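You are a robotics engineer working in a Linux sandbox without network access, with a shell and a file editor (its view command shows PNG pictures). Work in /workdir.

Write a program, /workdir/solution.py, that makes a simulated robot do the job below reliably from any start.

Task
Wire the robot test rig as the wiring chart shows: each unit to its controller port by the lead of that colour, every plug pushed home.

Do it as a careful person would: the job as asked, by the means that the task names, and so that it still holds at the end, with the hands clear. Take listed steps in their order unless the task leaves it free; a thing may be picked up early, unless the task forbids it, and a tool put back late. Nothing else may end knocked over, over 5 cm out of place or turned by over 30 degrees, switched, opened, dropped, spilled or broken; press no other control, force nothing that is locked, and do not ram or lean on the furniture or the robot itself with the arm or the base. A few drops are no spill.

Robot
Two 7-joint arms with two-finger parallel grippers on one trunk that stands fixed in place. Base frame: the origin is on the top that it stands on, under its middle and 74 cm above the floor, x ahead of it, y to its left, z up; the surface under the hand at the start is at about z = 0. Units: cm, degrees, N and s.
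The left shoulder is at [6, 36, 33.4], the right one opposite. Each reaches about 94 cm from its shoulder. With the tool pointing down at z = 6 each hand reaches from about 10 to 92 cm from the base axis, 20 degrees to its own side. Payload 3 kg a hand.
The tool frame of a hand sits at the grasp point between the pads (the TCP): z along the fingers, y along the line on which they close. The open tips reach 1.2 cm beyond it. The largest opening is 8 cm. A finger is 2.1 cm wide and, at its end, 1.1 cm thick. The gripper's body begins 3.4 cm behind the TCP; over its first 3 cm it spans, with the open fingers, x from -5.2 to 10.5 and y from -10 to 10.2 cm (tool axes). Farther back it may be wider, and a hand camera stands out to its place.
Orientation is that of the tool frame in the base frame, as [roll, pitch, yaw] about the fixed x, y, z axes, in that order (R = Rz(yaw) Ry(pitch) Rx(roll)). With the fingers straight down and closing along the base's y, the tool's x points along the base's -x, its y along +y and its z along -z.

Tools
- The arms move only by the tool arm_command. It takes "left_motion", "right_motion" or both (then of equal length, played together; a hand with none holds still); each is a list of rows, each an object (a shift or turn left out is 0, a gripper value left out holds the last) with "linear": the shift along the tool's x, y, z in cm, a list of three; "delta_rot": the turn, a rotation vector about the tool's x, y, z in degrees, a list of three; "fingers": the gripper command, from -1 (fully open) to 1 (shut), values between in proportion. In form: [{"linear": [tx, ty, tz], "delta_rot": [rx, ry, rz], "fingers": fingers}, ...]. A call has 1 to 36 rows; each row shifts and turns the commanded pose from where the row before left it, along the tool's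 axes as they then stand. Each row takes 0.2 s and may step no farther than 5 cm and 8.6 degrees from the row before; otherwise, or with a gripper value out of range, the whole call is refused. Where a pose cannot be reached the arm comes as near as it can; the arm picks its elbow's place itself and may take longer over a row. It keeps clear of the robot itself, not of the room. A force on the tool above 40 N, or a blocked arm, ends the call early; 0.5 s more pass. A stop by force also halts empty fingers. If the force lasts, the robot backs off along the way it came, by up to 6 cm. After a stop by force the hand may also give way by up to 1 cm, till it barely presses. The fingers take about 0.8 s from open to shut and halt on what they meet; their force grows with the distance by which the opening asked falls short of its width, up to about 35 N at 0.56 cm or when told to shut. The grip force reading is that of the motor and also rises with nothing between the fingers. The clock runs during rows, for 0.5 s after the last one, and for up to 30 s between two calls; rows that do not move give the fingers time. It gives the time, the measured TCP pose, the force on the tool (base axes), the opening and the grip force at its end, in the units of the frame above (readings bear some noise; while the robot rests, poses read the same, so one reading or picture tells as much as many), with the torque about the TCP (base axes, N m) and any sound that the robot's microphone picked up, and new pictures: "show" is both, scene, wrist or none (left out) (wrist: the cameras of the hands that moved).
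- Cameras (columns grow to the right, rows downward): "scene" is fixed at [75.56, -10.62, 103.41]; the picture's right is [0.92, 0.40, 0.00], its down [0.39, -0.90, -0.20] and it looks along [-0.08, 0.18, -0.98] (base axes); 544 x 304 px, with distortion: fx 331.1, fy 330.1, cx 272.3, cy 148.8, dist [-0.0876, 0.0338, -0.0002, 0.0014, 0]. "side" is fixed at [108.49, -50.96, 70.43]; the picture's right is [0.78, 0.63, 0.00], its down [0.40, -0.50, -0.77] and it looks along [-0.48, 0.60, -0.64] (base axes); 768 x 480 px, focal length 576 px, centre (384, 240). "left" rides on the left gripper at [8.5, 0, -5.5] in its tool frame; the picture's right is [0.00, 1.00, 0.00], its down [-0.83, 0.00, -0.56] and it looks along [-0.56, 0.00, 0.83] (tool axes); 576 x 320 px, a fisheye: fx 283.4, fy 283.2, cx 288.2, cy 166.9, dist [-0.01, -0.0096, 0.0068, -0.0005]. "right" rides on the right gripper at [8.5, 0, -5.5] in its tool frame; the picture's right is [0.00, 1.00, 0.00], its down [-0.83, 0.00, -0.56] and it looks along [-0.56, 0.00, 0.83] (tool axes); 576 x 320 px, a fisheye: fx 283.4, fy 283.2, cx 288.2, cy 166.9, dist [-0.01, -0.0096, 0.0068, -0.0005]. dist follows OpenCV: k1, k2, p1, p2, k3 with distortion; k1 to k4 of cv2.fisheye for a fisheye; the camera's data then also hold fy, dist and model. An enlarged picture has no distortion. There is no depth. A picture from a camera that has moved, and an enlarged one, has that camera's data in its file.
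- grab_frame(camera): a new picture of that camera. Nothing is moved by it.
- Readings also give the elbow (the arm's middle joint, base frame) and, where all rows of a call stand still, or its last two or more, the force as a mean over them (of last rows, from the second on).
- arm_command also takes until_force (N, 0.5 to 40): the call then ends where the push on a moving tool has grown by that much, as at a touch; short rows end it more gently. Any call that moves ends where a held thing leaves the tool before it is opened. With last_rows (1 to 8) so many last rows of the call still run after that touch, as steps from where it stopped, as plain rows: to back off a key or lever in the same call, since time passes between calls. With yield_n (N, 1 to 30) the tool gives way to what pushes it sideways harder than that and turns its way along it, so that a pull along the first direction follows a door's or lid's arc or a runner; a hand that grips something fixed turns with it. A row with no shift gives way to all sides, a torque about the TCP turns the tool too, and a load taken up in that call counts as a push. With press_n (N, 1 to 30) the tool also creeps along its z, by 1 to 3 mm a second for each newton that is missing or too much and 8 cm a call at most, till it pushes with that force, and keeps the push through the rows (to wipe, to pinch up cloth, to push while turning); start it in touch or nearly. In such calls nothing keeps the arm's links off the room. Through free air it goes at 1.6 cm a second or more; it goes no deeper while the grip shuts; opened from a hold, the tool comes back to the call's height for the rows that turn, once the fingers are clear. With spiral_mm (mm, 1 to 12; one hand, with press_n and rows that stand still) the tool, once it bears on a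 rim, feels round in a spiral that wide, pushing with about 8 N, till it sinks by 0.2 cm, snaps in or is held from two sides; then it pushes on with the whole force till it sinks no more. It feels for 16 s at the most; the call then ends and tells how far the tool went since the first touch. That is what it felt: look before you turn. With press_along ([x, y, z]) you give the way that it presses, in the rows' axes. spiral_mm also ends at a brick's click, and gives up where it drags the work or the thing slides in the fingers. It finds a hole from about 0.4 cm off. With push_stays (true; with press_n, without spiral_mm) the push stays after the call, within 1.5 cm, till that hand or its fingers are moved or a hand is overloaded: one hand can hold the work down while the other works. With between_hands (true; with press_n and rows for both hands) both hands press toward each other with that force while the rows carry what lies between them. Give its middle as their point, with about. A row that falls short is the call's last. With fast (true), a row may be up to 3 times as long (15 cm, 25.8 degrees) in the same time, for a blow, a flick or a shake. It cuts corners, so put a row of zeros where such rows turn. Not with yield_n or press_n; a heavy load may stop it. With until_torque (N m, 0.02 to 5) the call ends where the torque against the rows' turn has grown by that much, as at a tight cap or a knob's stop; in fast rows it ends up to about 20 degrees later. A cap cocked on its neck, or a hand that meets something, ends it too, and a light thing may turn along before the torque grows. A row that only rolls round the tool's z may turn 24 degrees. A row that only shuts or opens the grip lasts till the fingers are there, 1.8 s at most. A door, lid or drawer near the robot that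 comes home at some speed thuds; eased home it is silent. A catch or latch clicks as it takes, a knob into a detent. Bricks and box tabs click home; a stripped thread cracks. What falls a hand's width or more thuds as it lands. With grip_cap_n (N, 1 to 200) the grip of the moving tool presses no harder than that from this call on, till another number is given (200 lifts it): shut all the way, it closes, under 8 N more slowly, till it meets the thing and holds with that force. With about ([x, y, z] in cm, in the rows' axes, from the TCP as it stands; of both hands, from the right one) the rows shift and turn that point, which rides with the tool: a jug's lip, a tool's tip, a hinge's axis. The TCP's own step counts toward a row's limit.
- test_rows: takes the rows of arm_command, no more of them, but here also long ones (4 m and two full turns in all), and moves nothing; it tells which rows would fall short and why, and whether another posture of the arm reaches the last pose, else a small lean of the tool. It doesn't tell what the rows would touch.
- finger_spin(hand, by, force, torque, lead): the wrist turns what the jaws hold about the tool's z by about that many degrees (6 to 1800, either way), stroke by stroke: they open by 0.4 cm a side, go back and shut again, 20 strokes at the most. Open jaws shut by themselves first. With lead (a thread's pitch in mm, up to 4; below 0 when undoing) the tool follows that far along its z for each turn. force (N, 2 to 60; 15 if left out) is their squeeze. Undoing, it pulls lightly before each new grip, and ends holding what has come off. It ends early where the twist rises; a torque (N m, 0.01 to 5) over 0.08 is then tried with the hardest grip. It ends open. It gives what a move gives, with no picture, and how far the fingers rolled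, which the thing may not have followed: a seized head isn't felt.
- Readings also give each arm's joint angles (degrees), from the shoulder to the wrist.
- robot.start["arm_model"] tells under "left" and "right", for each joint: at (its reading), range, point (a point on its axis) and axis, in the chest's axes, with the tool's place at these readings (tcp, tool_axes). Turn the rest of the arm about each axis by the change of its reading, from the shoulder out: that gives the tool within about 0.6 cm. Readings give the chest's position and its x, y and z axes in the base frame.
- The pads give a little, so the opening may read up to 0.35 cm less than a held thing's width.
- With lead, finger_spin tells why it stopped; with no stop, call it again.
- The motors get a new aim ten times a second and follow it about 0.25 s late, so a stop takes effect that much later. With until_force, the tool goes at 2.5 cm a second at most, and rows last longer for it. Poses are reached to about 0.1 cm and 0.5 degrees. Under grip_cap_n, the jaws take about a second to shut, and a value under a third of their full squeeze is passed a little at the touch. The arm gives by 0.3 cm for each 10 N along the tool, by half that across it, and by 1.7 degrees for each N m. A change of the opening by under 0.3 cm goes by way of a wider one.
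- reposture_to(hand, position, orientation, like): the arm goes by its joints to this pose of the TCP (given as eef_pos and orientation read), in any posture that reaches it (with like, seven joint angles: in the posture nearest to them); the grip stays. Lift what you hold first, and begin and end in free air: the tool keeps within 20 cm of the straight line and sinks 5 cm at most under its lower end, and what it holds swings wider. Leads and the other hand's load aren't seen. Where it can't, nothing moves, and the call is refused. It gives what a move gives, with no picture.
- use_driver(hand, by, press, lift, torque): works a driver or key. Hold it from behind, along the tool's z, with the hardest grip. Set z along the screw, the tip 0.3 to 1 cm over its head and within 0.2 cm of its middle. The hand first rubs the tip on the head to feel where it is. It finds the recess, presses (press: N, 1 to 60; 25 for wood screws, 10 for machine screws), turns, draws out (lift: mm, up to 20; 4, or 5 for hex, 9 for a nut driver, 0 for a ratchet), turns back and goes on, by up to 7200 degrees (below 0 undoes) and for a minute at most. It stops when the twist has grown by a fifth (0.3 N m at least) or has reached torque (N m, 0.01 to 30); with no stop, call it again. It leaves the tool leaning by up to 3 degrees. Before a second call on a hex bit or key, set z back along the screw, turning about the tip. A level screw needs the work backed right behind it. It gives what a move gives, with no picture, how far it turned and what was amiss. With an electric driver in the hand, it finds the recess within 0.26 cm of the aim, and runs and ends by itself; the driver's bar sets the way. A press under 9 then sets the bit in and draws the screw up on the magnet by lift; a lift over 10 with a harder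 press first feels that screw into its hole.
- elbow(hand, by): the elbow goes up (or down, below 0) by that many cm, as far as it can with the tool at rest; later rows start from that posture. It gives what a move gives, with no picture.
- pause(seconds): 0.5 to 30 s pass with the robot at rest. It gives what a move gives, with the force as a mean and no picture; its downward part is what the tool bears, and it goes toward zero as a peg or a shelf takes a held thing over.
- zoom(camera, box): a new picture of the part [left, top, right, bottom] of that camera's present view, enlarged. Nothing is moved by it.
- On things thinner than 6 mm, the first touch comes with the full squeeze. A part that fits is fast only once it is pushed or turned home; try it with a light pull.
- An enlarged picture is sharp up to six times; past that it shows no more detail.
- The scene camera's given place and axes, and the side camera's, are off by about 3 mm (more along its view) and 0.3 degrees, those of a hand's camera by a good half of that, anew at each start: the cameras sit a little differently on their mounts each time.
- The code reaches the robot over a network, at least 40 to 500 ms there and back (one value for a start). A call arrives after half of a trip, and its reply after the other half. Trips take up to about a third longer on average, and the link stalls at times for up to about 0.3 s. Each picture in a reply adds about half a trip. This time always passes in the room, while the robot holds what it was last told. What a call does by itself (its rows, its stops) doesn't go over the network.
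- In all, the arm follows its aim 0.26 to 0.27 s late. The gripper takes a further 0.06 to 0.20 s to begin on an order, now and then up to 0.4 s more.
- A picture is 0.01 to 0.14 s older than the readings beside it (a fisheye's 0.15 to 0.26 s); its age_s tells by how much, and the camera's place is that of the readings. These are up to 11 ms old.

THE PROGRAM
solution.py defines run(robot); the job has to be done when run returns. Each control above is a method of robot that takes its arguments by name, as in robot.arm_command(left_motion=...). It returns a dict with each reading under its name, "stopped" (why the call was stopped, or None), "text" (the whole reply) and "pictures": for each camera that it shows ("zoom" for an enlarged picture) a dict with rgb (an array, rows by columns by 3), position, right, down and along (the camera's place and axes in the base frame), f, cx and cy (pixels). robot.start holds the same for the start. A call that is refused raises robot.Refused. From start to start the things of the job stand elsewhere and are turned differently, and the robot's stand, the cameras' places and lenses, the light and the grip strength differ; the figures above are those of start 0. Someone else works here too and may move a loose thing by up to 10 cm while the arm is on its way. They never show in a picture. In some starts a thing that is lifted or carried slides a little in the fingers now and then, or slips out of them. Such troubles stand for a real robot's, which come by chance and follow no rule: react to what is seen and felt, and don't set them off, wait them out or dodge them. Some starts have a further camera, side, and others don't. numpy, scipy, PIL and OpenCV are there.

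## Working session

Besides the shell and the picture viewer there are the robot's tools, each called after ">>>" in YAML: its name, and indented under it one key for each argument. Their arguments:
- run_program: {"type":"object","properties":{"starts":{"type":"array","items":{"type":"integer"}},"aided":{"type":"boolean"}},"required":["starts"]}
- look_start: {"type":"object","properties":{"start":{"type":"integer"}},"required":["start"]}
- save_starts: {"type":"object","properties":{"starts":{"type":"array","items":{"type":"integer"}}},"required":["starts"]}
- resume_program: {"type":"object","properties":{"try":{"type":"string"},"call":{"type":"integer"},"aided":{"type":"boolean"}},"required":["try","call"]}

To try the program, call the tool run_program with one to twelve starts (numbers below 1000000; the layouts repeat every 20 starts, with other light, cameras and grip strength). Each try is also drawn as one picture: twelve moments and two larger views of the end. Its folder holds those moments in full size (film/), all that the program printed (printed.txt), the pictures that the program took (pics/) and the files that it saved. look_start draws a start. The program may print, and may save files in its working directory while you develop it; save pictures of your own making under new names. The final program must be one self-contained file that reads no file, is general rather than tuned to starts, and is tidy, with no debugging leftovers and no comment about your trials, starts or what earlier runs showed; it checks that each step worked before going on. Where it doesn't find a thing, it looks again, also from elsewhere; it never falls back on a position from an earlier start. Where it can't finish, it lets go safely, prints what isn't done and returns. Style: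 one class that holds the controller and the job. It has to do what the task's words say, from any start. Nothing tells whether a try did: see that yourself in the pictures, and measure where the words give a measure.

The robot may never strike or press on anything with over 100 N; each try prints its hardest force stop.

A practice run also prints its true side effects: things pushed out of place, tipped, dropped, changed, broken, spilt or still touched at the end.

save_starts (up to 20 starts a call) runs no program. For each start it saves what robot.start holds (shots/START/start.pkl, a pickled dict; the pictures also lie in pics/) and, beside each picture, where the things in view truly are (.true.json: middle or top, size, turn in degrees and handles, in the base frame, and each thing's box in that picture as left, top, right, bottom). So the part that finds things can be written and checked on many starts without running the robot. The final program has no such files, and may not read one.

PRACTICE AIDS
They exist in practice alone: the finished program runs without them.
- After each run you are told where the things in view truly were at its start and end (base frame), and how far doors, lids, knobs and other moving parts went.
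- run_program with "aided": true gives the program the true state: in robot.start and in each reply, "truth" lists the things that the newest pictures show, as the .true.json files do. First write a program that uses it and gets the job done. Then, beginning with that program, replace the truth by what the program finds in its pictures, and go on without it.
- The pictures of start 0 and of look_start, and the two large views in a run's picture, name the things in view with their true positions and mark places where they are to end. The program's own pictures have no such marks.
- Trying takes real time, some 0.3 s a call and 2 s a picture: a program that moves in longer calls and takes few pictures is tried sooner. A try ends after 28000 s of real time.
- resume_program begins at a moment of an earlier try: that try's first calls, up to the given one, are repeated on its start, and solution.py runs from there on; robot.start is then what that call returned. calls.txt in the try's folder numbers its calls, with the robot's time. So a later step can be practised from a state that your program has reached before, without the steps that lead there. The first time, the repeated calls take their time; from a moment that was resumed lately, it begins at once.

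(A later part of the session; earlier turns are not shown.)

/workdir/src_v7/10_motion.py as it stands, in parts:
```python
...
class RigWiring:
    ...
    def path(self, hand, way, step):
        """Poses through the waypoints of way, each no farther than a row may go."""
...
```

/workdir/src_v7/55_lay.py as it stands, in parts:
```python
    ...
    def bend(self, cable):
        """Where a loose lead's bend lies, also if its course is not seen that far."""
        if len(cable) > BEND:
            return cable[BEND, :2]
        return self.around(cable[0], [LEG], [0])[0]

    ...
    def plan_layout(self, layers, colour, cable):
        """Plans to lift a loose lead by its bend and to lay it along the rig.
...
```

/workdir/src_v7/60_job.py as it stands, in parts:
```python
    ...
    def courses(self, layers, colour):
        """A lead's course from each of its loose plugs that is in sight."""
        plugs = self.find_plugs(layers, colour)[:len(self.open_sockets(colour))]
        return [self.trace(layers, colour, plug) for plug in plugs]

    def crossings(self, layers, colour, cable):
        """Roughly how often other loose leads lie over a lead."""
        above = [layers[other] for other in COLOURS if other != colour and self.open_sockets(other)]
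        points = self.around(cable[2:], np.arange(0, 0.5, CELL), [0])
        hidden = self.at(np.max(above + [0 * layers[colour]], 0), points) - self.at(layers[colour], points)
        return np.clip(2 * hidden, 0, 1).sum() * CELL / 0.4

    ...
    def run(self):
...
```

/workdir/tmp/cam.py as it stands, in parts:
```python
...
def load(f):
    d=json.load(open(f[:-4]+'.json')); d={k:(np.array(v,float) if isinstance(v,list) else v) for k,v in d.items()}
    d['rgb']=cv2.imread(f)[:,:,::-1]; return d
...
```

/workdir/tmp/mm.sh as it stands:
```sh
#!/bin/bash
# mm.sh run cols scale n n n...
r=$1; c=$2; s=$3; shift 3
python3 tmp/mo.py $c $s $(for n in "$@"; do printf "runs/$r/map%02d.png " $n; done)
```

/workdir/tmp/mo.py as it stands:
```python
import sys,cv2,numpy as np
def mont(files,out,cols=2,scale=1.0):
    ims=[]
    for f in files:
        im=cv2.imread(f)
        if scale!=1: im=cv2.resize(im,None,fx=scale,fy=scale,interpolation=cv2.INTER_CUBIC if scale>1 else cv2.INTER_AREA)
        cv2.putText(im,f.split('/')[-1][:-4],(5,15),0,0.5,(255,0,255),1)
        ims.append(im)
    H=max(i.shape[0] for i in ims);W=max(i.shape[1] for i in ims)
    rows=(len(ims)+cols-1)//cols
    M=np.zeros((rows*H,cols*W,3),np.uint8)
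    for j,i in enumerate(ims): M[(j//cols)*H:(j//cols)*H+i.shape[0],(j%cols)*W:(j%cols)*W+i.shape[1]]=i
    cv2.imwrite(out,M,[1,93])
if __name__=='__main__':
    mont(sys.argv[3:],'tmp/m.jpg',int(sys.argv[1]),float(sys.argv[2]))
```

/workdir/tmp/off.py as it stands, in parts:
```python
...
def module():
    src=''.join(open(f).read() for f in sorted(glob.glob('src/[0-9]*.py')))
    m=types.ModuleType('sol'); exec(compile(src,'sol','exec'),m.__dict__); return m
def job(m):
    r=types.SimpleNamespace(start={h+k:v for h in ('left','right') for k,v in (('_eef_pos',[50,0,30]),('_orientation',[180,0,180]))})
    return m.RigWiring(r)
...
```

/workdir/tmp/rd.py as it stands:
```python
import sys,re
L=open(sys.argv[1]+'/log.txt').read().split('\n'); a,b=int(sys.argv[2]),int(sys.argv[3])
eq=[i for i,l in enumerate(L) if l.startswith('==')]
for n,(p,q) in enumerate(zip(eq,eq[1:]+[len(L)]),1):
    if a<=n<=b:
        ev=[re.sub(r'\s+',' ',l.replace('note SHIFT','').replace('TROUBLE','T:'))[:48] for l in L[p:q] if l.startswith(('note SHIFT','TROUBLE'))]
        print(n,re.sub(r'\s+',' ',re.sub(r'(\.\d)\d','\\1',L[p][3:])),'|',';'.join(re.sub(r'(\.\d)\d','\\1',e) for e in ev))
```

```bash
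cd /workdir && python3 tmp/rd.py runs/024_start251 10 34; grep -n "fell short" -B14 runs/024_start251/log.txt | sed -n 1,60p | cut -c1-220
```

```text
10 blue [ 4.8 8.9 -12.4] [ 6.2 14.6 -12.0] |  layout 9.6; left 21.0 [ 20.6 16.4 168.1]
11 blue [ 26.3 -2.4 101.8] [ 20.3 -2.2 106.0] | 
12 blue second 2 [ 26.6 -2.4 108.3] | 
13 yellow [ 17.2 -12.8 1.9] [16.9 -7.4 1.2] |  layout 999; pull -1.5; pull -1.3; right 13.5 [ 16.7 -12.4 12.4]
14 yellow [16.4 -6.6 8.3] [ 4.0 -12.9 -7.6] |  layout 17.4; right 22.5 [ 21.4 5.1 -216.5]
15 yellow [ 26.8 -14.8 104.5] [ 20.2 -12.2 111.9] |  swing 67.2; layout 999; pull -5.1; pull 36.5; left 14.0 [ 23.8 -7.1 -71.9]
16 yellow [ 27.1 -20.5 102.9] [ 19.1 -17.3 104.6] | 
17 yellow second 1 [ 27.0 -20.2 103.6] | T: the arm fell short
18 yellow second 1 [ 27.0 -20.2 103.7] | T: the arm fell short
19 yellow second 1 [ 27.0 -20.3 103.9] | T: the arm fell short
20 yellow second 1 [ 27.0 -20.2 103.7] | T: the arm fell short
21 yellow second 1 [ 27.0 -20.2 104.1] | T: the arm fell short
22 yellow second 1 [ 27.0 -20.2 103.6] | T: the arm fell short
23 yellow second 1 [ 27.0 -20.3 103.6] | T: the arm fell short
24 yellow second 1 [ 27.0 -20.2 103.5] | T: the arm fell short
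25 yellow second 1 [ 27.0 -20.2 103.7] | T: the arm fell short
26 yellow second 1 [ 27.0 -20.2 103.4] | T: the arm fell short
27 purple [ 23.4 -9.1 132.5] [ 28.8 -1.5 134.5] |  layout 999; pull 4.0; pull 5.4; right 5.5 [ 22.7 -17.0 -47.4]
28 purple [ 26.3 -21.1 132.5 ] [ 30.2 -0.3 -175.9] |  layout 7.5; left 23.5 [21.4 36.4 -1.6]
29 purple [27.3 18.7 87.1] [19.8 15.9 95.8] | 
30 purple second 8 [27.6 18.6 99.1] | 
31 yellow second 1 [ 27.0 -20.2 107.9] | T: the arm fell short
32 yellow second 1 [ 27.1 -20.2 108.3] | T: the arm fell short
33 yellow second 1 [ 27.0 -20.2 107.7] | T: the arm fell short
34 yellow second 1 [ 27.0 -20.2 108.1 ] | T: the arm fell short
377-held [-2.   -0.   -1.19] 0.8
378-#306 t=910 l3 [ 3.56 -1.71  4.   -0.07 16.8 ] err[-2.68  0.   -0.67] F[0.0, -0.6, -0.2] w1.11  
379-pressed [0.59 0.  ] True
380-#307 t=914 l2 [ 1.93 -1.7   4.07  0.43 16.4 ] err[-1.66  0.01  0.07] F[2.3, -0.5, 0.0] w1.13 {'press_n': 23, 'about': [-3.0641819065984315, -0.009875906535857343, 2.178631071450646], 'spiral_mm': 4} STOP row 2 (left 
381-#308 t=915 l12 [ 1.94 -1.71  4.07  0.63 16.5 ] err[ 0.01 -0.01  0.  ] F[-0.1, -0.9, 0.2] w1.13 {'until_force': 3} STOP row 5 (left hand): the force on the tool changed by as much as was asked
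382-#309 t=916 l2 [ 1.94 -1.71  4.06  0.63 16.5 ] err[ 0.    0.   -0.01] F[0.9, 0.2, -0.3] w2.34  
383-#310 t=920 l7 [ 2.83 -1.6  11.03  0.63 16.5 ] err[0.89 0.1  6.96] F[0.0, 0.0, 0.4] w2.34 {'until_force': 5} 
384-#311 t=923 l10 [ 19.    19.96  30.03  -0.27 -12.3 ] err[16.18 21.63 19.02] F[0.2, -1.1, -0.9] w7.99  
385-#312 t=926 l12 [ 18.98  19.97  30.01  -0.27 -12.3 ] err[-0.02 -0.02  0.  ] F[0.3, -0.2, -0.7] w7.99 r12 [ 18.93 -19.98  30.05  -0.07 -12.  ] err[14.98 36.03  0.09] F[-1.6, -0.8, 0.7] w8.01  
386-#313 zoom {'camera': 'left', 'box': [125, 0, 451, 240]}
387-#314 zoom {'camera': 'right', 'box': [125, 0, 451, 240]}
388-== yellow second 1 [ 27.05 -20.25 103.65]
389-#315 t=931 r11 [  4.03 -56.02  29.86   0.23 -10.3 ] err[-14.97 -36.02  -0.15] F[0.8, -0.1, 0.3] w8.01  
390-#316 t=935 l17 [ 26.42 -17.84  20.8   98.73  -0.6 ] err[  7.41 -37.84  -9.2 ] F[0.5, -0.3, -0.8] w7.99  
391:TROUBLE the arm fell short
392-#317 t=940 l15 [ 15.08  23.01  29.96   0.13 -11.9 ] err[-11.32  40.86   9.16] F[-0.6, -1.2, -0.8] w7.99  
393-#318 t=943 l11 [ 15.08  23.03  29.96   0.13 -11.9 ] err[ 0.06  0.03 -0.03] F[-0.5, -0.3, -0.3] w7.99 r11 [ 15.01 -22.98  29.96   0.13 -11.9 ] err[11.02 33.03 -0.  ] F[-0.3, 0.5, -0.8] w8.01  
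394-#319 zoom {'camera': 'left', 'box': [125, 0, 451, 240]}
395-#320 zoom {'camera': 'right', 'box': [125, 0, 451, 240]}
396-== yellow second 1 [ 27.05 -20.22 103.72]
397-#321 t=948 r10 [  4.   -55.93  29.92   0.13 -10.  ] err[-11.02 -32.93  -0.07] F[-0.1, -0.8, -1.2] w8.01  
398-#322 t=952 l17 [ 26.2  -18.02  20.71  99.43  -0.3 ] err[ 11.16 -41.04  -9.28] F[0.1, 0.0, 0.7] w7.99  
399:TROUBLE the arm fell short
400-#323 t=955 l15 [ 21.19  17.13  29.9   -0.27 -11.7 ] err[-4.99 35.16  9.19] F[-1.1, 0.5, -0.4] w7.99  
401-#324 t=959 l13 [ 21.1   17.08  29.98  -0.27 -11.7 ] err[0.06 0.05 0.  ] F[-0.3, 0.1, -0.5] w7.99 r13 [ 20.95 -17.05  29.95   0.13 -11.8 ] err[16.97 38.94 -0.03] F[-0.1, -0.5, -0.1] w8.01  
402-#325 zoom {'camera': 'left', 'box': [125, 0, 451, 240]}
403-#326 zoom {'camera': 'right', 'box': [125, 0, 451, 240]}
404-== yellow second 1 [ 27.04 -20.3  103.91]
405-#327 t=964 r12 [  3.94 -56.04  30.02   0.03 -10.1 ] err[-17.07 -39.02   0.03] F[0.1, -0.3, -0.4] w8.01  
406-#328 t=968 l17 [ 26.44 -17.8   20.8   99.03  -0.6 ] err[  5.4  -34.83  -9.2 ] F[0.4, -0.4, 0.2] w7.99  
407:TROUBLE the arm fell short
408-#329 t=972 l15 [ 16.19  30.02  29.86  -0.27 -12.  ] err[-10.23  47.83   9.06] F[0.9, 0.5, -0.4] w7.99  
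409-#330 t=975 l10 [ 16.22  30.03  29.92  -0.17 -11.9 ] err[ 0.17  0.03 -0.04] F[-0.4, -0.2, -0.3] w7.99 r10 [ 15.97 -30.07  29.9   -0.07 -12.1 ] err[12.   25.95 -0.11] F[0.0, 0.3, 0.2] w8.01  
410-#331 zoom {'camera': 'left', 'box': [125, 0, 451, 240]}
411-#332 zoom {'camera': 'right', 'box': [125, 0, 451, 240]}
412-cost layout purple 999
413-== yellow second 1 [ 27.05 -20.22 103.71]
414-#333 t=980 r9 [  3.95 -56.1   29.96  -0.07 -10.1 ] err[-12.05 -26.08  -0.02] F[0.3, 0.4, 0.9] w8.01  
415-#334 t=985 l17 [ 26.44 -17.86  20.76  99.93  -0.3 ] err[ 10.36 -47.88  -9.22] F[-0.7, 0.2, 0.8] w7.99  
416:TROUBLE the arm fell short
417-#335 t=989 l15 [ 19.01  19.97  29.96   0.13 -12.  ] err[-7.41 37.84  9.2 ] F[0.6, 0.4, -0.5] w7.99  
418-#336 t=992 l12 [ 19.    20.    29.95   0.13 -12.  ] err[-0.    0.01 -0.04] F[-0.2, -0.6, -0.9] w7.99 r12 [ 19.1  -19.97  29.83  -0.07 -11.9 ] err[15.13 36.06 -0.16] F[0.1, -0.6, 0.0] w8.01  
419-#337 zoom {'camera': 'left', 'box': [125, 0, 451, 240]}
420-#338 zoom {'camera': 'right', 'box': [125, 0, 451, 240]}
421-== yellow second 1 [ 27.05 -20.26 104.17]
422-#339 t=997 r11 [  3.97 -56.11  29.96   0.13 -10.1 ] err[-15.07 -36.11   0.  ] F[0.6, 0.1, 0.4] w8.01  
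423-#340 t=1001 l17 [ 26.48 -17.79  20.72  99.33  -0.5 ] err[  7.46 -37.8   -9.27] F[0.0, 1.1, -0.3] w7.99  
424:TROUBLE the arm fell short
425-#341 t=1006 l15 [ 15.13  22.9   30.     0.13 -12.  ] err[-11.33  40.7    9.28] F[0.9, -0.9, 0.4] w7.99  
426-#342 t=1008 l11 [ 15.06  22.96  30.05   0.13 -12.1 ] err[ 0.03 -0.01  0.05] F[0.3, 1.2, 0.8] w7.99 r11 [ 14.94 -23.02  29.98  -0.07 -12.  ] err[10.97 33.02 -0.01] F[-0.7, 0.4, 0.8] w8.01  
427-#343 zoom {'camera': 'left', 'box': [125, 0, 451, 240]}
428-#344 zoom {'camera': 'right', 'box': [125, 0, 451, 240]}
429-== yellow second 1 [ 27.06 -20.24 103.62]
430-#345 t=1013 r10 [  3.93 -56.26  29.85   0.13 -10.2 ] err[-11.07 -33.25  -0.14] F[0.5, 0.2, -0.7] w8.01  
431-#346 t=1017 l17 [ 26.18 -18.05  20.57  99.43  -0.5 ] err[ 11.15 -41.05  -9.44] F[0.4, 0.3, 0.1] w7.99  
432:TROUBLE the arm fell short
433-#347 t=1021 l15 [ 21.03  16.98  30.04   0.13 -12.  ] err[-5.13 35.04  9.47] F[0.3, 0.3, -0.1] w7.99  
434-#348 t=1024 l13 [ 21.05  16.92  29.94   0.23 -12.  ] err[ 0.05 -0.07 -0.07] F[-0.6, 0.0, 0.6] w7.99 r13 [ 21.02 -17.07  30.02  -0.07 -11.9 ] err[17.06 39.    0.06] F[-0.3, -0.4, 0.8] w8.01  
435-#349 zoom {'camera': 'left', 'box': [125, 0, 451, 240]}
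436-#350 zoom {'camera': 'right', 'box': [125, 0, 451, 240]}
```

```bash
cd /workdir && python3 tmp/rd.py runs/024_start246 20 42; tmp/mm.sh 024_start246 3 0.5 24 25 26 27 28 29 30 31 32 33 34 35
```

```text
20 white [ 3.5 -7.3 14.8] [ 2.8 -1.5 24.0] |  layout 12.8; left 22.0 [20.2 -6.2 -7.7]
21 white [ 12.9 12.6 -77.8] [ 22.0 12.2 -77.5 ] |  swing 20.6; layout 4.9; left 22.0 [ 21.3 22.8 168.1 ]
22 white [27.1 2.0 96.1] [17.2 5.1 93.7] |  swing 15.0; layout 15.6; left 20.0 [ 20.2 13.4 133.6]
23 white [21.6 -5.4 90.0] [14.3 -2.5 97.4] |  swing 27.0; layout 3.9; right 22.0 [ 21.2 -13.4 -199.9]
24 white [ 28.4 3.5 -94.5 ] [ 18.4 6.4 -92.4] | 
25 white second 9 [ 28.7 3.6 -109.4 ] | 
26 red [ 27.3 23.4 -39.5] |  layout 999; pull 9.7; left 5.0 [ 15.1 20.2 -43.0]
27 red [ 12.9 23.6 -46.7] |  layout 25.4; left 20.0 [ 18.3 11.1 130. ]
28 red [ 19.4 29.9 -76.5] [ 18.3 28.4 -130.4] |  layout 8.9; right 22.5 [ 20.8 -35.7 -27.2]
29 red [ 25.2 -17.1 -86.9] [ 23.4 -19.5 -147.9 ] |  layout 9.5; right 22.0 [ 20.6 -29.3 -2.3 ]
30 red [ 21.1 -9.7 -75.6] [ 15.7 -12.4 -120.5] |  swing 27.4; layout 7.0; right 21.5 [ 20.8 -36.6 -7.8]
31 red [ 28.0 -18.4 -97.7] [ 24.2 -23.4 -174.2] |  layout 11.0; right 21.5 [ 19.6 -29.1 18.4]
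32 red [ 15.7 -13.6 -134.7] [ 21.5 -9.0 -82.8] |  swing 26.7; layout 6.8; right 21.5 [ 21.2 -36.5 7.1]
33 red [ 26.9 -16.8 -96.3] [ 21.4 -23.6 -161.2] |  layout 9.8; right 22.0 [ 20.1 -29.9 24.0]
34 red [ 21.3 -9.1 -83.8] [ 13.9 -15.3 -124.1] |  swing 33.4; layout 7.4; right 22.0 [ 21.6 -36.7 3.4]
35 red [ 28.5 -17.5 -98.5 ] [ 23.1 -23.3 -165.6] |  layout 9.3; right 21.5 [ 20.3 -29.0 25.1]
36 red [ 22.0 -8.6 -85.9] [ 14.3 -14.1 -120.0] |  swing 30.2; layout 6.7; right 21.5 [ 20.3 -36.4 5.7]
37 red [ 27.6 -17.8 -100.8] [ 19.4 -21.7 -152.1] |  layout 9.0; right 21.5 [ 19.9 -29.6 26.2]
38 red [ 21.7 -9.2 -86.1] [ 16.1 -16.3 -142.9] |  layout 10.2; right 22.0 [ 20.9 -35.7 9.7]
39 red [ 27.6 -16.3 -99.4] [ 22.6 -21.7 -160.5] |  layout 9.9; right 22.0 [ 19.9 -29.8 22.8]
40 red [ 21.8 -9.1 -85.7] [ 15.2 -14.1 -124.2 ] |  swing 26.6; layout 6.7; right 21.5 [ 21.3 -36.5 7.5]
41 red [ 28.6 -17.6 -101.5] [ 20.9 -21.9 -153.6] |  layout 10.6; right 21.5 [ 20.0 -29.0 21.6]
42 red [ 15.8 -13.2 -129.0] [ 22.0 -8.9 -85.0] |  swing 25.9; layout 6.6; right 21.0 [ 21.2 -36.5 -0.4]
```

View /workdir/tmp/m.jpg

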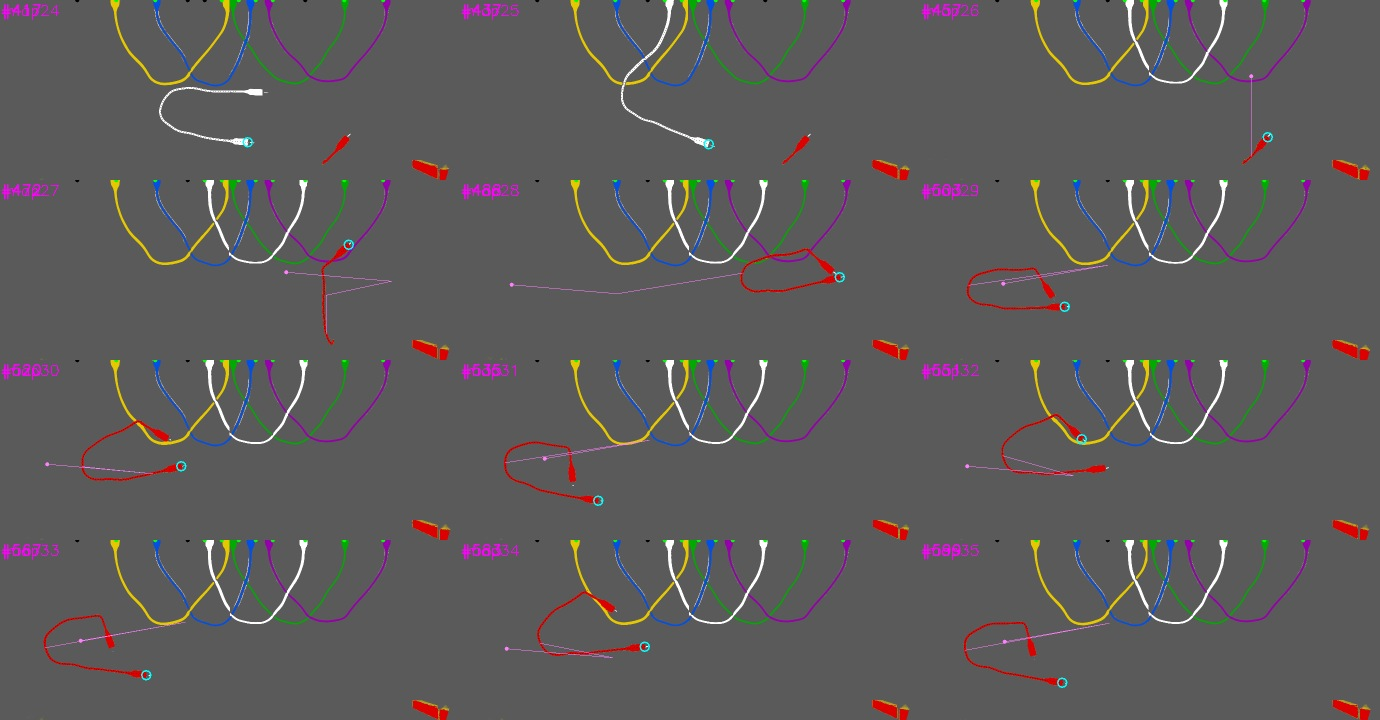

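```bash
cd /workdir && cat src/20_camera.py src/30_rig.py; ls runs/024_start246 | head -20; ls runs/024_start246/pics | wc -l
```

```text
    # ------------------------------------------------------------------ pictures

    def view(self, hand, picture):
        """A hand camera's picture with its place in the rig's frame, mounting error taken out."""
        axes = np.column_stack([picture["right"], picture["down"], picture["along"]])
        position = np.array(picture["position"]) + axes @ self.mount[hand][:3]
        axes = axes @ Rotation.from_rotvec(self.mount[hand][3:], degrees=True).as_matrix()
        position, axes = self.to_rig((position, axes))
        return {**picture, "hand": hand, "raw": picture, "eye": position, "axes": axes}

    def frame(self, hand):
        return self.view(hand, self.robot.grab_frame(camera=hand)["pictures"][hand])

    def zoom(self, hand, box):
        return self.view(hand, self.robot.zoom(camera=hand, box=list(box))["pictures"]["zoom"])

    @staticmethod
    def project(view, points):
        x, y, z = np.moveaxis((points - view["eye"]) @ view["axes"], -1, 0)
        if view.get("model") == "fisheye":
            radius = np.maximum(np.hypot(x, y), 1e-9)
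            angle = np.arctan2(radius, z)
            scale = angle * np.polyval([*view["dist"][::-1], 1], angle ** 2) / radius
        else:
            scale = 1 / np.maximum(z, 1e-3)
        return np.stack([view["cx"] + view["f"] * x * scale,
                         view["cy"] + view.get("fy", view["f"]) * y * scale], -1)

    def sample(self, view, points):
        """The picture's colours at a two-dimensional array of points; black outside of it."""
        pixels = self.project(view, points).astype(np.float32)
        return cv2.remap(view["rgb"].astype(np.float32), pixels, None, cv2.INTER_LINEAR)

    @staticmethod
    def grid(origin, first, first_steps, second, second_steps):
        return (np.asarray(origin, float) + np.multiply.outer(first_steps, first)[:, None]
                + np.multiply.outer(second_steps, second)[None])

    @staticmethod
    def ring(inner, outer, cell):
        """A kernel that takes the mean between two radii."""
        steps = np.arange(-np.ceil(outer / cell), np.ceil(outer / cell) + 1) * cell
        radius = np.hypot(*np.meshgrid(steps, steps))
        kernel = ((radius >= inner) & (radius <= outer)).astype(np.float32)
        return kernel / kernel.sum()

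    @staticmethod
    def hue(rgb):
        """(log blue/red, log green/red, log brightness) of each pixel."""
        log = np.log(rgb + 8.0)
        return np.stack([log[..., 2] - log[..., 0], log[..., 1] - log[..., 0],
                         np.log(rgb.max(-1) + 8.0)], -1).astype(np.float32)

    # ------------------------------------------------------------------ the rig and its chart

    def set_frame(self, x, y, yaw):
        self.origin = np.array([x, y, 0.0])
        self.axes = Rotation.from_euler("z", yaw, degrees=True).as_matrix()

    def find_wheels(self, views):
        """The rig's x, y and yaw from its two yellow wheels in black tyres, or None."""
        cell = 0.2
        points = self.grid([15, -50, WHEEL[2]], [1, 0, 0], np.arange(0, 55, cell),
                           [0, 1, 0], np.arange(0, 120, cell))
        score = np.zeros(points.shape[:2], np.float32)
        for view in views:
            rgb = self.sample(view, points)
            table = np.median(self.hue(view["rgb"][40:180, 140:440].astype(np.float32)), (0, 1))
            blue, green, light = np.moveaxis(self.hue(rgb) - table, -1, 0)
            yellow = ((blue < -0.4) & (abs(green) < 0.3) & (light > -0.6)).astype(np.float32)
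            black = ((light < -0.7) & rgb.any(-1)).astype(np.float32)
            score = np.maximum(score, cv2.filter2D(yellow, -1, self.ring(0, 1.4, cell))
                               * cv2.filter2D(black, -1, self.ring(1.6, 2.3, cell)))
        peaks = (score == maximum_filter(score, 21)) & (score > 0.2)
        found = list(zip(points[peaks], score[peaks]))
        pairs = [(p + q, a, b) for a, p in found for b, q in found
                 if abs(np.linalg.norm(b - a) - 2 * WHEEL[1]) < 1.5 and b[1] - a[1] > 35]
        if not pairs:
            return None
        _, right, left = max(pairs, key=itemgetter(0))
        yaw = np.degrees(np.arctan2(right[0] - left[0], left[1] - right[1]))
        return (*((left + right) / 2 - WHEEL[0] * self.bearing(yaw))[:2], yaw)

    def find_sockets(self, view, reach):
        """Where the picture shows each socket's mouth, within reach of its expected place."""
        cell, found = 0.025, []
        steps = np.arange(-reach - 0.6, reach + 0.6, cell)
        margin = int(0.6 / cell)
        for index in range(len(SOCKET_Y)):
            points = self.grid(self.mouth(index), [0, 1, 0], steps, UP, steps)
            sight = view["eye"] - self.mouth(index)
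            rgb = self.sample(view, points)
            if not rgb.any(-1).all() or sight[0] < 0.4 * np.linalg.norm(sight):
                continue
            blue = np.log(rgb[..., 2] + 8)
            dark = np.maximum(*(cv2.filter2D(blue, -1, self.ring(r + 0.08, r + 0.26, cell))
                                - cv2.filter2D(blue, -1, self.ring(0, r, cell)) for r in (0.2, 0.3)))
            dark = dark[margin:-margin, margin:-margin]
            at = np.add(np.unravel_index(dark.argmax(), dark.shape), margin)
            around = blue[self.ring_mask(blue.shape, at, 0.42 / cell, 0.58 / cell)]
            if dark.max() > max(0.15, 3 * around.std()) and margin < at.min() and at.max() < len(steps) - margin - 1:
                found.append((index, self.project(view, points[tuple(at)])))
        return found

    @staticmethod
    def ring_mask(shape, middle, inner, outer):
        radius = np.hypot(*(np.indices(shape) - np.reshape(middle, (2, 1, 1))))
        return (radius >= inner) & (radius <= outer)

    def calibrate(self, views):
        """Fits the rig's place and both cameras' mounting errors to the sockets in the views."""
        def apply(values):
            self.set_frame(*values[:3])
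            self.mount = {"left": values[3:9], "right": values[9:15]}

        def misses(values):
            apply(values)
            result = [values[3:] / np.tile([0.2] * 3 + [0.2] * 3, 2)]
            for view, found in sightings:
                view = self.view(view["hand"], view["raw"])
                for index, pixel in found:
                    result.append((self.project(view, self.mouth(index)) - pixel) / 0.6)
            return np.concatenate(result)

        yaw = np.degrees(np.arctan2(self.axes[1, 0], self.axes[0, 0]))
        values = np.array([*self.origin[:2], yaw, *self.mount["left"], *self.mount["right"]])
        for reach in (0.9, 0.3):
            sightings = [(view, self.find_sockets(self.view(view["hand"], view["raw"]), reach)) for view in views]
            values = least_squares(misses, values, loss="soft_l1", f_scale=2.0).x
            apply(values)
        counts = [sum(len(found) for view, found in sightings if view["hand"] == hand) for hand in HANDS]
        return min(counts) >= 6 and np.median(abs(misses(values)[12:])) < 1.5

    def find_rig(self):
        """Turns both cameras toward the sockets and fixes the rig's frame."""
        for x, y in ((62, 7), (56, 0), (66, 14), (60, -6)):
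            self.set_frame(0, 0, 0)
            self.move({hand: [x, y + 21 * SIDE[hand], 30, 0, -5] for hand in HANDS}, opening=8, settle=2)
            place = self.find_wheels([self.frame(hand) for hand in HANDS])
            if place is None:
                continue
            self.set_frame(*place)
            views = []
            for out, z, heading, tilt in ((8, 25, 0, 0), (5, 13, 28, 0), (4, 10, 0, 12), (5, 13, -28, 0)):
                self.move({hand: [out, (18 if hand == "left" else -16) + 0.15 * heading, z, heading, tilt]
                           for hand in HANDS}, settle=2)
                views += [self.zoom(hand, (158, 60, 418, 230)) for hand in HANDS]
            if self.calibrate(views):
                return
        raise Trouble("the rig was not found")

    def read_dots(self, view):
        """The colour of the chart's dot for each socket, or None where they are not all clear."""
        cell = 0.15
        best = (0.0, None)
        paper = np.median(self.hue(self.sample(view, self.grid(
            [-12, 0, 4], [0, 1, 0], np.arange(-8, 8, 0.5), CHART_SLOPE, np.arange(2, 12, 0.5)))), (0, 1))
        inks = np.array([(-1.0, -1.1), (-1.2, -0.15), (0.15, 0.9), (1.2, 0.5), (0.35, -0.55)])
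        inks /= np.linalg.norm(inks, axis=1, keepdims=True)
        across, upward = np.arange(-34, 34, cell), np.arange(-6, 6, cell)
        for yaw in np.arange(-16, 17, 2.0):
            turn = Rotation.from_euler("z", yaw, degrees=True).as_matrix()
            for x in np.arange(-32, -11, 1.0):
                points = self.grid([x, 0, CHART_DOT_Z], turn[:, 1], across, turn @ CHART_SLOPE, upward)
                tint = (self.hue(self.sample(view, points)) - paper)[..., :2]
                inked = np.clip((np.linalg.norm(tint, axis=-1) - 0.2) / 0.3, 0, 1).astype(np.float32)
                dots = cv2.filter2D(inked, -1, self.ring(0, 0.45, cell))
                ends = dots * (1 - np.roll(dots, -9, 1)) * np.minimum(2 * np.roll(dots, 8, 1), 1)
                offsets = np.round(CHART_DOTS / cell).astype(int)
                total = sum(np.roll(ends, -offset, 0) for offset in offsets)[offsets[-1]:offsets[0]]
                if total.max() > best[0]:
                    i, j = np.unravel_index(total.argmax(), total.shape)
                    spots = cv2.blur(tint, (3, 3))[i + offsets[-1] + offsets, j]
                    best = (total.max(), spots)
        if best[1] is None:
            return None
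        colours = [COLOURS[np.argmax(inks @ spot)] if np.linalg.norm(spot) > 0.25 else "white" for spot in best[1]]
        ports = sorted(colours[i] for i in PORTS)
        units = sorted(colour for i, colour in enumerate(colours) if i not in PORTS)
        return colours if ports == units == sorted(COLOURS) else None

    def read_chart(self):
        """Reads which two sockets each lead joins."""
        hand = "left" if self.origin[1] > 0 else "right"
        self.make_way(hand)
        for x, y, z, tilt in ((6, 0, 27, 25), (6, 5, 27, 25), (6, -5, 27, 25), (3, 0, 29, 28)):
            self.move({hand: [self.pose(hand) + 6 * RISE, [x, y, z, 0, tilt]]}, settle=2)
            colours = self.read_dots(self.zoom(hand, (110, 60, 466, 320)))
            if colours:
                self.wiring = {colour: [i for i in range(12) if colours[i] == colour] for colour in COLOURS}
                return
        raise Trouble("the chart could not be read")

    def rest(self, hand):
        """Where a hand waits, out of the other one's way."""
        return np.array([4, 59 * SIDE[hand] - self.origin[1], 30, 0, -10])

    def make_way(self, hand):
        """Takes the other hand out of this one's way."""
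        other = self.other(hand)
        if np.linalg.norm(self.pose(other) - self.rest(other)) > 3:
            self.move({other: self.rest(other)}, opening=8)

calls.txt
film
film.png
log.txt
map01.pkl
map01.png
map02.pkl
map02.png
map03.pkl
map03.png
map04.pkl
map04.png
map05.pkl
map05.png
map06.pkl
map06.png
map07.pkl
map07.png
map08.pkl
map08.png
474
```

```bash
cd /workdir && python3 tmp/rd.py runs/024_start246 1 20; tmp/mm.sh 024_start246 3 0.5 01 02 03 04 05 06 07 08 09 10 11 12 13 14 15 16 17 18
```

```text
1 green [ 7.6 34.9 -10.3] [ 6.6 29.1 -9.6] |  layout 4.0; left 22.5 [ 16.3 36.5 167.9]
2 green [ 15.8 17.6 103.9] [ 23.1 18.2 100.9] | 
3 green second 6 [ 23.4 17.8 100.6] | 
4 blue [2.8 8.6 9.9 ] [3.8 2.9 9.9] |  layout 6.9; right 22.5 [ 16.3 -27.0 -204.5]
5 blue [ 14.4 -7.0 -97.3] [ 20.5 -8.5 -95.1] | 
6 blue second 7 [ 20.7 -8.0 -95.5] | 
7 yellow [ 6.7 -21.8 0. ] [ 7.1 -16.1 0.0] |  layout 8.5; right 22.5 [ 21.2 -28.6 -181.4]
8 yellow [ 28.6 -10.8 -96.1] [ 15.3 -8.8 -85.3] |  swing 19.2; swing 16.1; layout 999; pull -3.1; pull 1.0; right 10.0 [ 24.0 -24.6 -99.6]
9 yellow [ 26.2 -14.7 -100.0] [ 15.1 -9.9 -85.1] |  swing 20.9; swing 20.5; layout 13.6; right 21.5 [ 21.5 -25.4 -11.1]
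10 yellow [ 28.7 -7.4 -95.8] [ 20.1 -4.8 -94.7] |  swing 21.3; layout 11.5; right 21.0 [ 19.5 -35.1 14.1 ]
11 yellow [ 22.3 -15.9 -85.2 ] [ 13.7 -15.8 -83.8] | 
12 yellow second 5 [ 22.5 -15.5 -88.0] |  shift 22.6; right 8.5 [ 12.7 -25.5 -97.7]
13 yellow second 5 [ 13.2 -17.1 -71.6] | 
14 purple [ 22.7 -7.4 -84.5] [ 15.4 -10.7 -81.1 ] |  layout 22.9; right 22.5 [ 18.6 -4.8 -166.6 ]
15 purple [ 17.1 -24.8 96.2] [ 24.5 -22.6 89.9] |  layout 999; pull -1.3; pull -6.4; right 16.5 [ 24.4 -12.4 -69.0]
16 purple [ 16.2 -28.1 90.0] [ 26.8 -28.6 93.1] |  layout 8.2; left 20.0 [20.6 36.0 22.5]
17 purple [16.9 17.1 87.7] [25.8 17.5 88.0] | 
18 purple second 8 [25.9 17.5 95.0] | 
19 white [ 3.1 -7.5 17.1] [ 1.4 -1.9 17.8 ] |  layout 15.8; left 22.0 [ 16.5 29.9 171.3];T: stopped in row 1 (left hand): the force on th
20 white [ 3.5 -7.3 14.8] [ 2.8 -1.5 24.0] |  layout 12.8; left 22.0 [20.2 -6.2 -7.7]tmp/mm.sh: line 6: printf: 08: invalid octal number
tmp/mm.sh: line 6: printf: 09: invalid octal number
[ WARN:0@0.040] global loadsave.cpp:275 findDecoder imread_('runs/024_start246/map00.png'): can't open/read file: check file path/integrity
Traceback (most recent call last):
  File "/workdir/tmp/mo.py", line 15, in <module>
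    mont(sys.argv[3:],'tmp/m.jpg',int(sys.argv[1]),float(sys.argv[2]))
    ~~~~^^^^^^^^^^^^^^^^^^^^^^^^^^^^^^^^^^^^^^^^^^^^^^^^^^^^^^^^^^^^^^
  File "/workdir/tmp/mo.py", line 6, in mont
    if scale!=1: im=cv2.resize(im,None,fx=scale,fy=scale,interpolation=cv2.INTER_CUBIC if scale>1 else cv2.INTER_AREA)
                    ~~~~~~~~~~^^^^^^^^^^^^^^^^^^^^^^^^^^^^^^^^^^^^^^^^^^^^^^^^^^^^^^^^^^^^^^^^^^^^^^^^^^^^^^^^^^^^^^^^
cv2.error: OpenCV(4.12.0) /io/opencv/modules/imgproc/src/resize.cpp:4208: error: (-215:Assertion failed) !ssize.empty() in function 'resize'
```

View /workdir/tmp/m.jpg

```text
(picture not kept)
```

```bash
cd /workdir && tmp/mm.sh 024_start246 3 0.5 1 2 3 4 5 6 7 8 9 10 11 12 13 14 15 16 17 18 19 20 21
```

```text
(no output)
```

View /workdir/tmp/m.jpg

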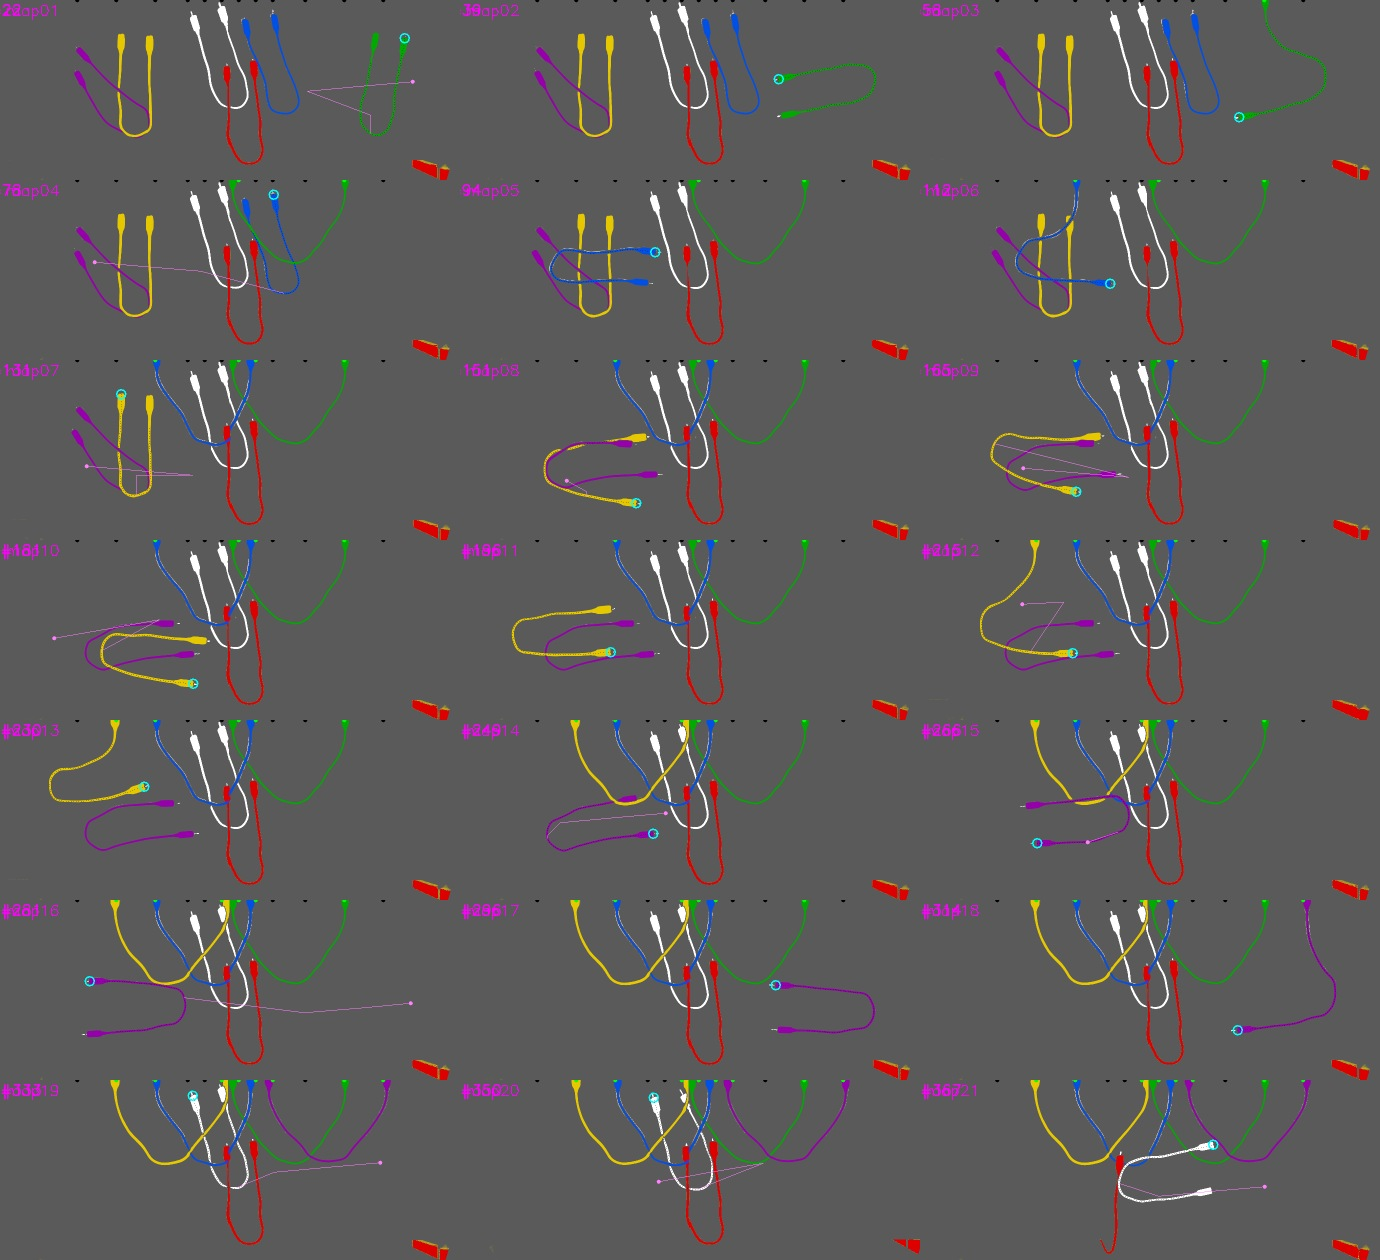

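```bash
cd /workdir && cat tmp/off.py; cat tmp/rl.py; ls runs | tr '\n' ' '
```

```text
import sys,glob,types,time; sys.path.insert(0,'tmp')
from cam import load
import numpy as np, cv2
def module():
    src=''.join(open(f).read() for f in sorted(glob.glob('src/[0-9]*.py')))
    m=types.ModuleType('sol'); exec(compile(src,'sol','exec'),m.__dict__); return m
def job(m):
    r=types.SimpleNamespace(start={h+k:v for h in ('left','right') for k,v in (('_eef_pos',[50,0,30]),('_orientation',[180,0,180]))})
    return m.RigWiring(r)
import pickle,os
def views(m,j,run):
    """yield (n, meta, view) for pictures of a dev run"""
    V=pickle.load(open(run+'/views.pkl','rb'))
    files=sorted(f for f in glob.glob(run+'/pics/*.png') if not os.path.basename(f).startswith('000'))
    assert len(files)==len(V),(len(files),len(V))
    out=[]
    for f,(n,meta) in zip(files,V.items()): out.append(dict(meta,n=n,file=f))
    return out
def getview(j,meta):
    j.origin,j.axes,j.mount=meta['origin'],meta['axes'],meta['mount']; j.plugged=meta['plugged']
    p=load(meta['file']); p['rgb']=np.ascontiguousarray(p['rgb'])
    return j.view(meta['hand'],p)
import sys; sys.path.insert(0,'tmp')
from off import *
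import re
from multiprocessing import Pool
m=module()
def one(a):
    run,n,c,old=a
    D=pickle.load(open(f'{run}/map{n:02d}.pkl','rb'))
    j=job(m); j.origin,j.axes,j.wiring,j.plugged=D['origin'],D['axes'],D['wiring'],D['plugged']; j.rounds[c]=1
    L={k:v.astype(np.float32)/255 for k,v in D['layers'].items()}
    cs=j.courses(L,c)
    if not cs: return (run,n,c,old,None)
    cost,plan=j.plan_layout(L,c,max(cs,key=len))
    if plan: return (run,n,c,old,(round(cost,1),plan[3]/2))
    cost=min(j.plan_pull(L,c,x)[0] for x in cs)
    return (run,n,c,old,('pull',round(cost,1),np.round(j.bend(max(cs,key=len)),1)))
A=[]
for f in sorted(glob.glob('runs/01[26]_start*/log.txt')):
    L=open(f).read().split('\n'); eq=[i for i,l in enumerate(L) if l.startswith('==')]
    for n,(a,b) in enumerate(zip(eq,eq[1:]+[len(L)])):
        notes=[l for l in L[a:b] if l.startswith('note SHIFT')]
        if len(notes)>1 and 'layout' in notes[-2] and re.search('left|right',notes[-1]):
            A.append((f[:-8],n+1,L[a].split()[1],(float(notes[-2].split()[-1]),float(notes[-1].split()[3]))))
A=[a for a in A if 'start130' not in a[0] and os.path.exists(f'{a[0]}/map{a[1]:02d}.pkl')]
with Pool(2) as p: R=p.map(one,A)
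for r in R:
    if r[4] is None or r[4][0]=='pull' or r[4][0]>r[3][0]+5: print(r)
ok=[r for r in R if r[4] and r[4][0]!='pull']
print(len(R),len(ok),np.unique([r[4][1] for r in ok],return_counts=True),np.mean([r[4][0]-r[3][0] for r in ok]))
002_start0 003_start0 004_start0 005_start0 005_start20 006_start1 006_start12 006_start16 006_start17 006_start19 006_start2 006_start25 006_start33 006_start4 006_start51 006_start7 006_start9 007_start0 007_start10 007_start3 007_start5 007_start6 007_start8 008_start0 008_start20 008_start3 009_start0 009_start10 009_start3 009_start5 009_start6 009_start8 010_start16 010_start19 010_start2 010_start3 010_start5 011_start101 011_start102 011_start103 011_start104 011_start106 011_start107 011_start109 011_start111 011_start112 011_start113 012_start120 012_start122 012_start123 012_start125 012_start128 012_start129 012_start130 012_start133 012_start134 012_start136 012_start137 012_start139 013_start120 014_start120 015_start123 016_start141 016_start143 016_start144 016_start146 016_start147 016_start149 016_start150 016_start151 016_start152 016_start153 016_start155 016_start158 017_start150 018_start146 018_start147 018_start149 018_start150 019_start147 019_start149 019_start150 020_start200 020_start202 020_start205 020_start208 020_start214 020_start216 020_start217 020_start219 020_start223 020_start229 020_start230 020_start233 021_start233 022_start233 023_start122 023_start123 023_start133 023_start136 023_start143 023_start146 023_start147 023_start233 024_start241 024_start242 024_start243 024_start244 024_start246 024_start247 024_start250 024_start251 024_start252 024_start253 024_start255 024_start256 
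```

```bash
cd /workdir
cat > tmp/cr.py <<'E'
import sys; sys.path.insert(0,'tmp')
from off import *
from multiprocessing import Pool
m=module()
def one(run):
    D=pickle.load(open(f'{run}/map01.pkl','rb'))
    j=job(m); j.origin,j.axes,j.wiring,j.plugged=D['origin'],D['axes'],D['wiring'],D['plugged']
    L={k:v.astype(np.float32)/255 for k,v in D['layers'].items()}
    t=run[-3:]+f' L{int(run[-3:])%20:2d}'
    for c in m.COLOURS:
        cs=j.courses(L,c)
        if not cs: t+=f' | {c[0]} none'; continue
        cable=max(cs,key=len)
        t+=f' | {c[0]}{len(cs)} {j.crossings(L,c,cable):.1f} {min(j.plan_layout(L,c,cable)[0],99):2.0f} x{j.bend(cable)[0]:2.0f}'
    return t
R={}
for r in sorted(glob.glob('runs/012_*')+glob.glob('runs/016_*')+glob.glob('runs/024_*')+glob.glob('runs/011_*')):
    if os.path.exists(r+'/map01.pkl'): R.setdefault(int(r[-3:])%20,r)
R=[R[k] for k in sorted(R)]
with Pool(2) as p: print('\n'.join(p.map(one,R)))
open('tmp/first.txt','w').write(' '.join(r+'/map01.png' for r in R))
E
time python3 tmp/cr.py; python3 tmp/mo.py 3 0.5 $(cat tmp/first.txt)
```

```text
120 L 0 | r2 1.6 21 x30 | y2 2.0 18 x25 | g2 0.0 16 x29 | b2 0.0 12 x21 | p2 0.0 99 x27 | w2 0.0  5 x27
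101 L 1 | r2 0.0 10 x23 | y2 0.0  3 x31 | g2 0.0  7 x29 | b2 0.0  2 x22 | p2 0.0 18 x31 | w2 5.8  6 x22
102 L 2 | r2 2.8 21 x29 | y2 0.6  2 x25 | g2 0.0 99 x38 | b2 1.8 31 x33 | p2 1.1 99 x34 | w2 0.0  7 x29
103 L 3 | r2 0.0 26 x26 | y2 0.0 13 x32 | g2 3.0 12 x26 | b2 1.2 14 x32 | p2 0.0 27 x29 | w2 0.0  3 x21
104 L 4 | r2 0.0 14 x23 | y2 2.2 99 x24 | g2 1.5 12 x31 | b2 2.4 14 x23 | p2 2.4 99 x25 | w2 0.0  4 x29
125 L 5 | r2 4.8  7 x26 | y2 0.0  3 x23 | g2 0.0  8 x24 | b2 0.0  7 x20 | p2 0.0 22 x31 | w2 8.6 13 x22
106 L 6 | r2 0.0 99 x33 | y2 0.9  4 x27 | g2 0.0  4 x27 | b2 0.0  6 x23 | p2 19.0 99 x25 | w2 1.0 14 x22
107 L 7 | r2 0.0 17 x23 | y2 2.1  9 x24 | g2 0.0 19 x22 | b2 0.0 11 x29 | p2 0.0 99 x33 | w2 0.0  9 x28
128 L 8 | r2 0.0 14 x28 | y2 0.0 11 x26 | g2 0.0  5 x20 | b2 0.0 14 x23 | p2 0.0 30 x30 | w2 0.0 10 x31
109 L 9 | r2 0.0 19 x23 | y2 0.0  2 x28 | g2 0.0 15 x21 | b2 0.0 14 x29 | p2 0.0 35 x30 | w2 0.0  4 x24
130 L10 | r2 0.0 17 x31 | y2 0.0  3 x29 | g2 0.0 33 x22 | b2 0.8 19 x29 | p2 0.0 33 x32 | w2 0.0  4 x23
111 L11 | r2 0.0 20 x31 | y2 3.1 99 x37 | g2 0.0  4 x27 | b2 0.0 10 x25 | p2 0.0 99 x36 | w2 0.0  7 x26
112 L12 | r2 8.3 13 x21 | y2 0.0  3 x24 | g2 0.0  4 x30 | b2 0.0 11 x22 | p2 0.0 17 x25 | w2 1.3  9 x29
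113 L13 | r2 0.0 30 x30 | y2 0.0  5 x26 | g2 0.0  2 x26 | b2 3.2 14 x19 | p2 0.0 19 x25 | w2 0.0  9 x22
134 L14 | r2 0.0 28 x32 | y2 5.3 14 x28 | g2 0.0  8 x21 | b2 0.0 14 x23 | p2 1.0 25 x23 | w2 0.0  5 x28
155 L15 | r2 0.0  7 x30 | y2 1.1  2 x24 | g2 0.0 19 x31 | b2 0.0 13 x32 | p2 2.6 32 x27 | w2 0.0  3 x22
136 L16 | r1 0.0 99 x 6 | y2 0.0  3 x23 | g2 0.0 99 x36 | b2 0.0 17 x25 | p2 0.0 24 x32 | w2 3.1 21 x25
137 L17 | r2 2.4 24 x27 | y2 0.0  3 x23 | g2 0.0  3 x22 | b2 0.0 99 x35 | p2 0.0 23 x29 | w2 1.5  8 x24
158 L18 | r2 1.5 26 x22 | y2 0.0  4 x22 | g2 0.0 13 x24 | b2 0.0 12 x29 | p2 0.0 28 x22 | w2 1.6 13 x25
139 L19 | r2 0.0 13 x25 | y2 0.0 99 x33 | g2 0.0 99 x21 | b2 0.0  9 x31 | p2 0.0 35 x24 | w2 0.0  2 x29
real	1m22.696s
user	2m29.574s
sys	0m0.851s
```

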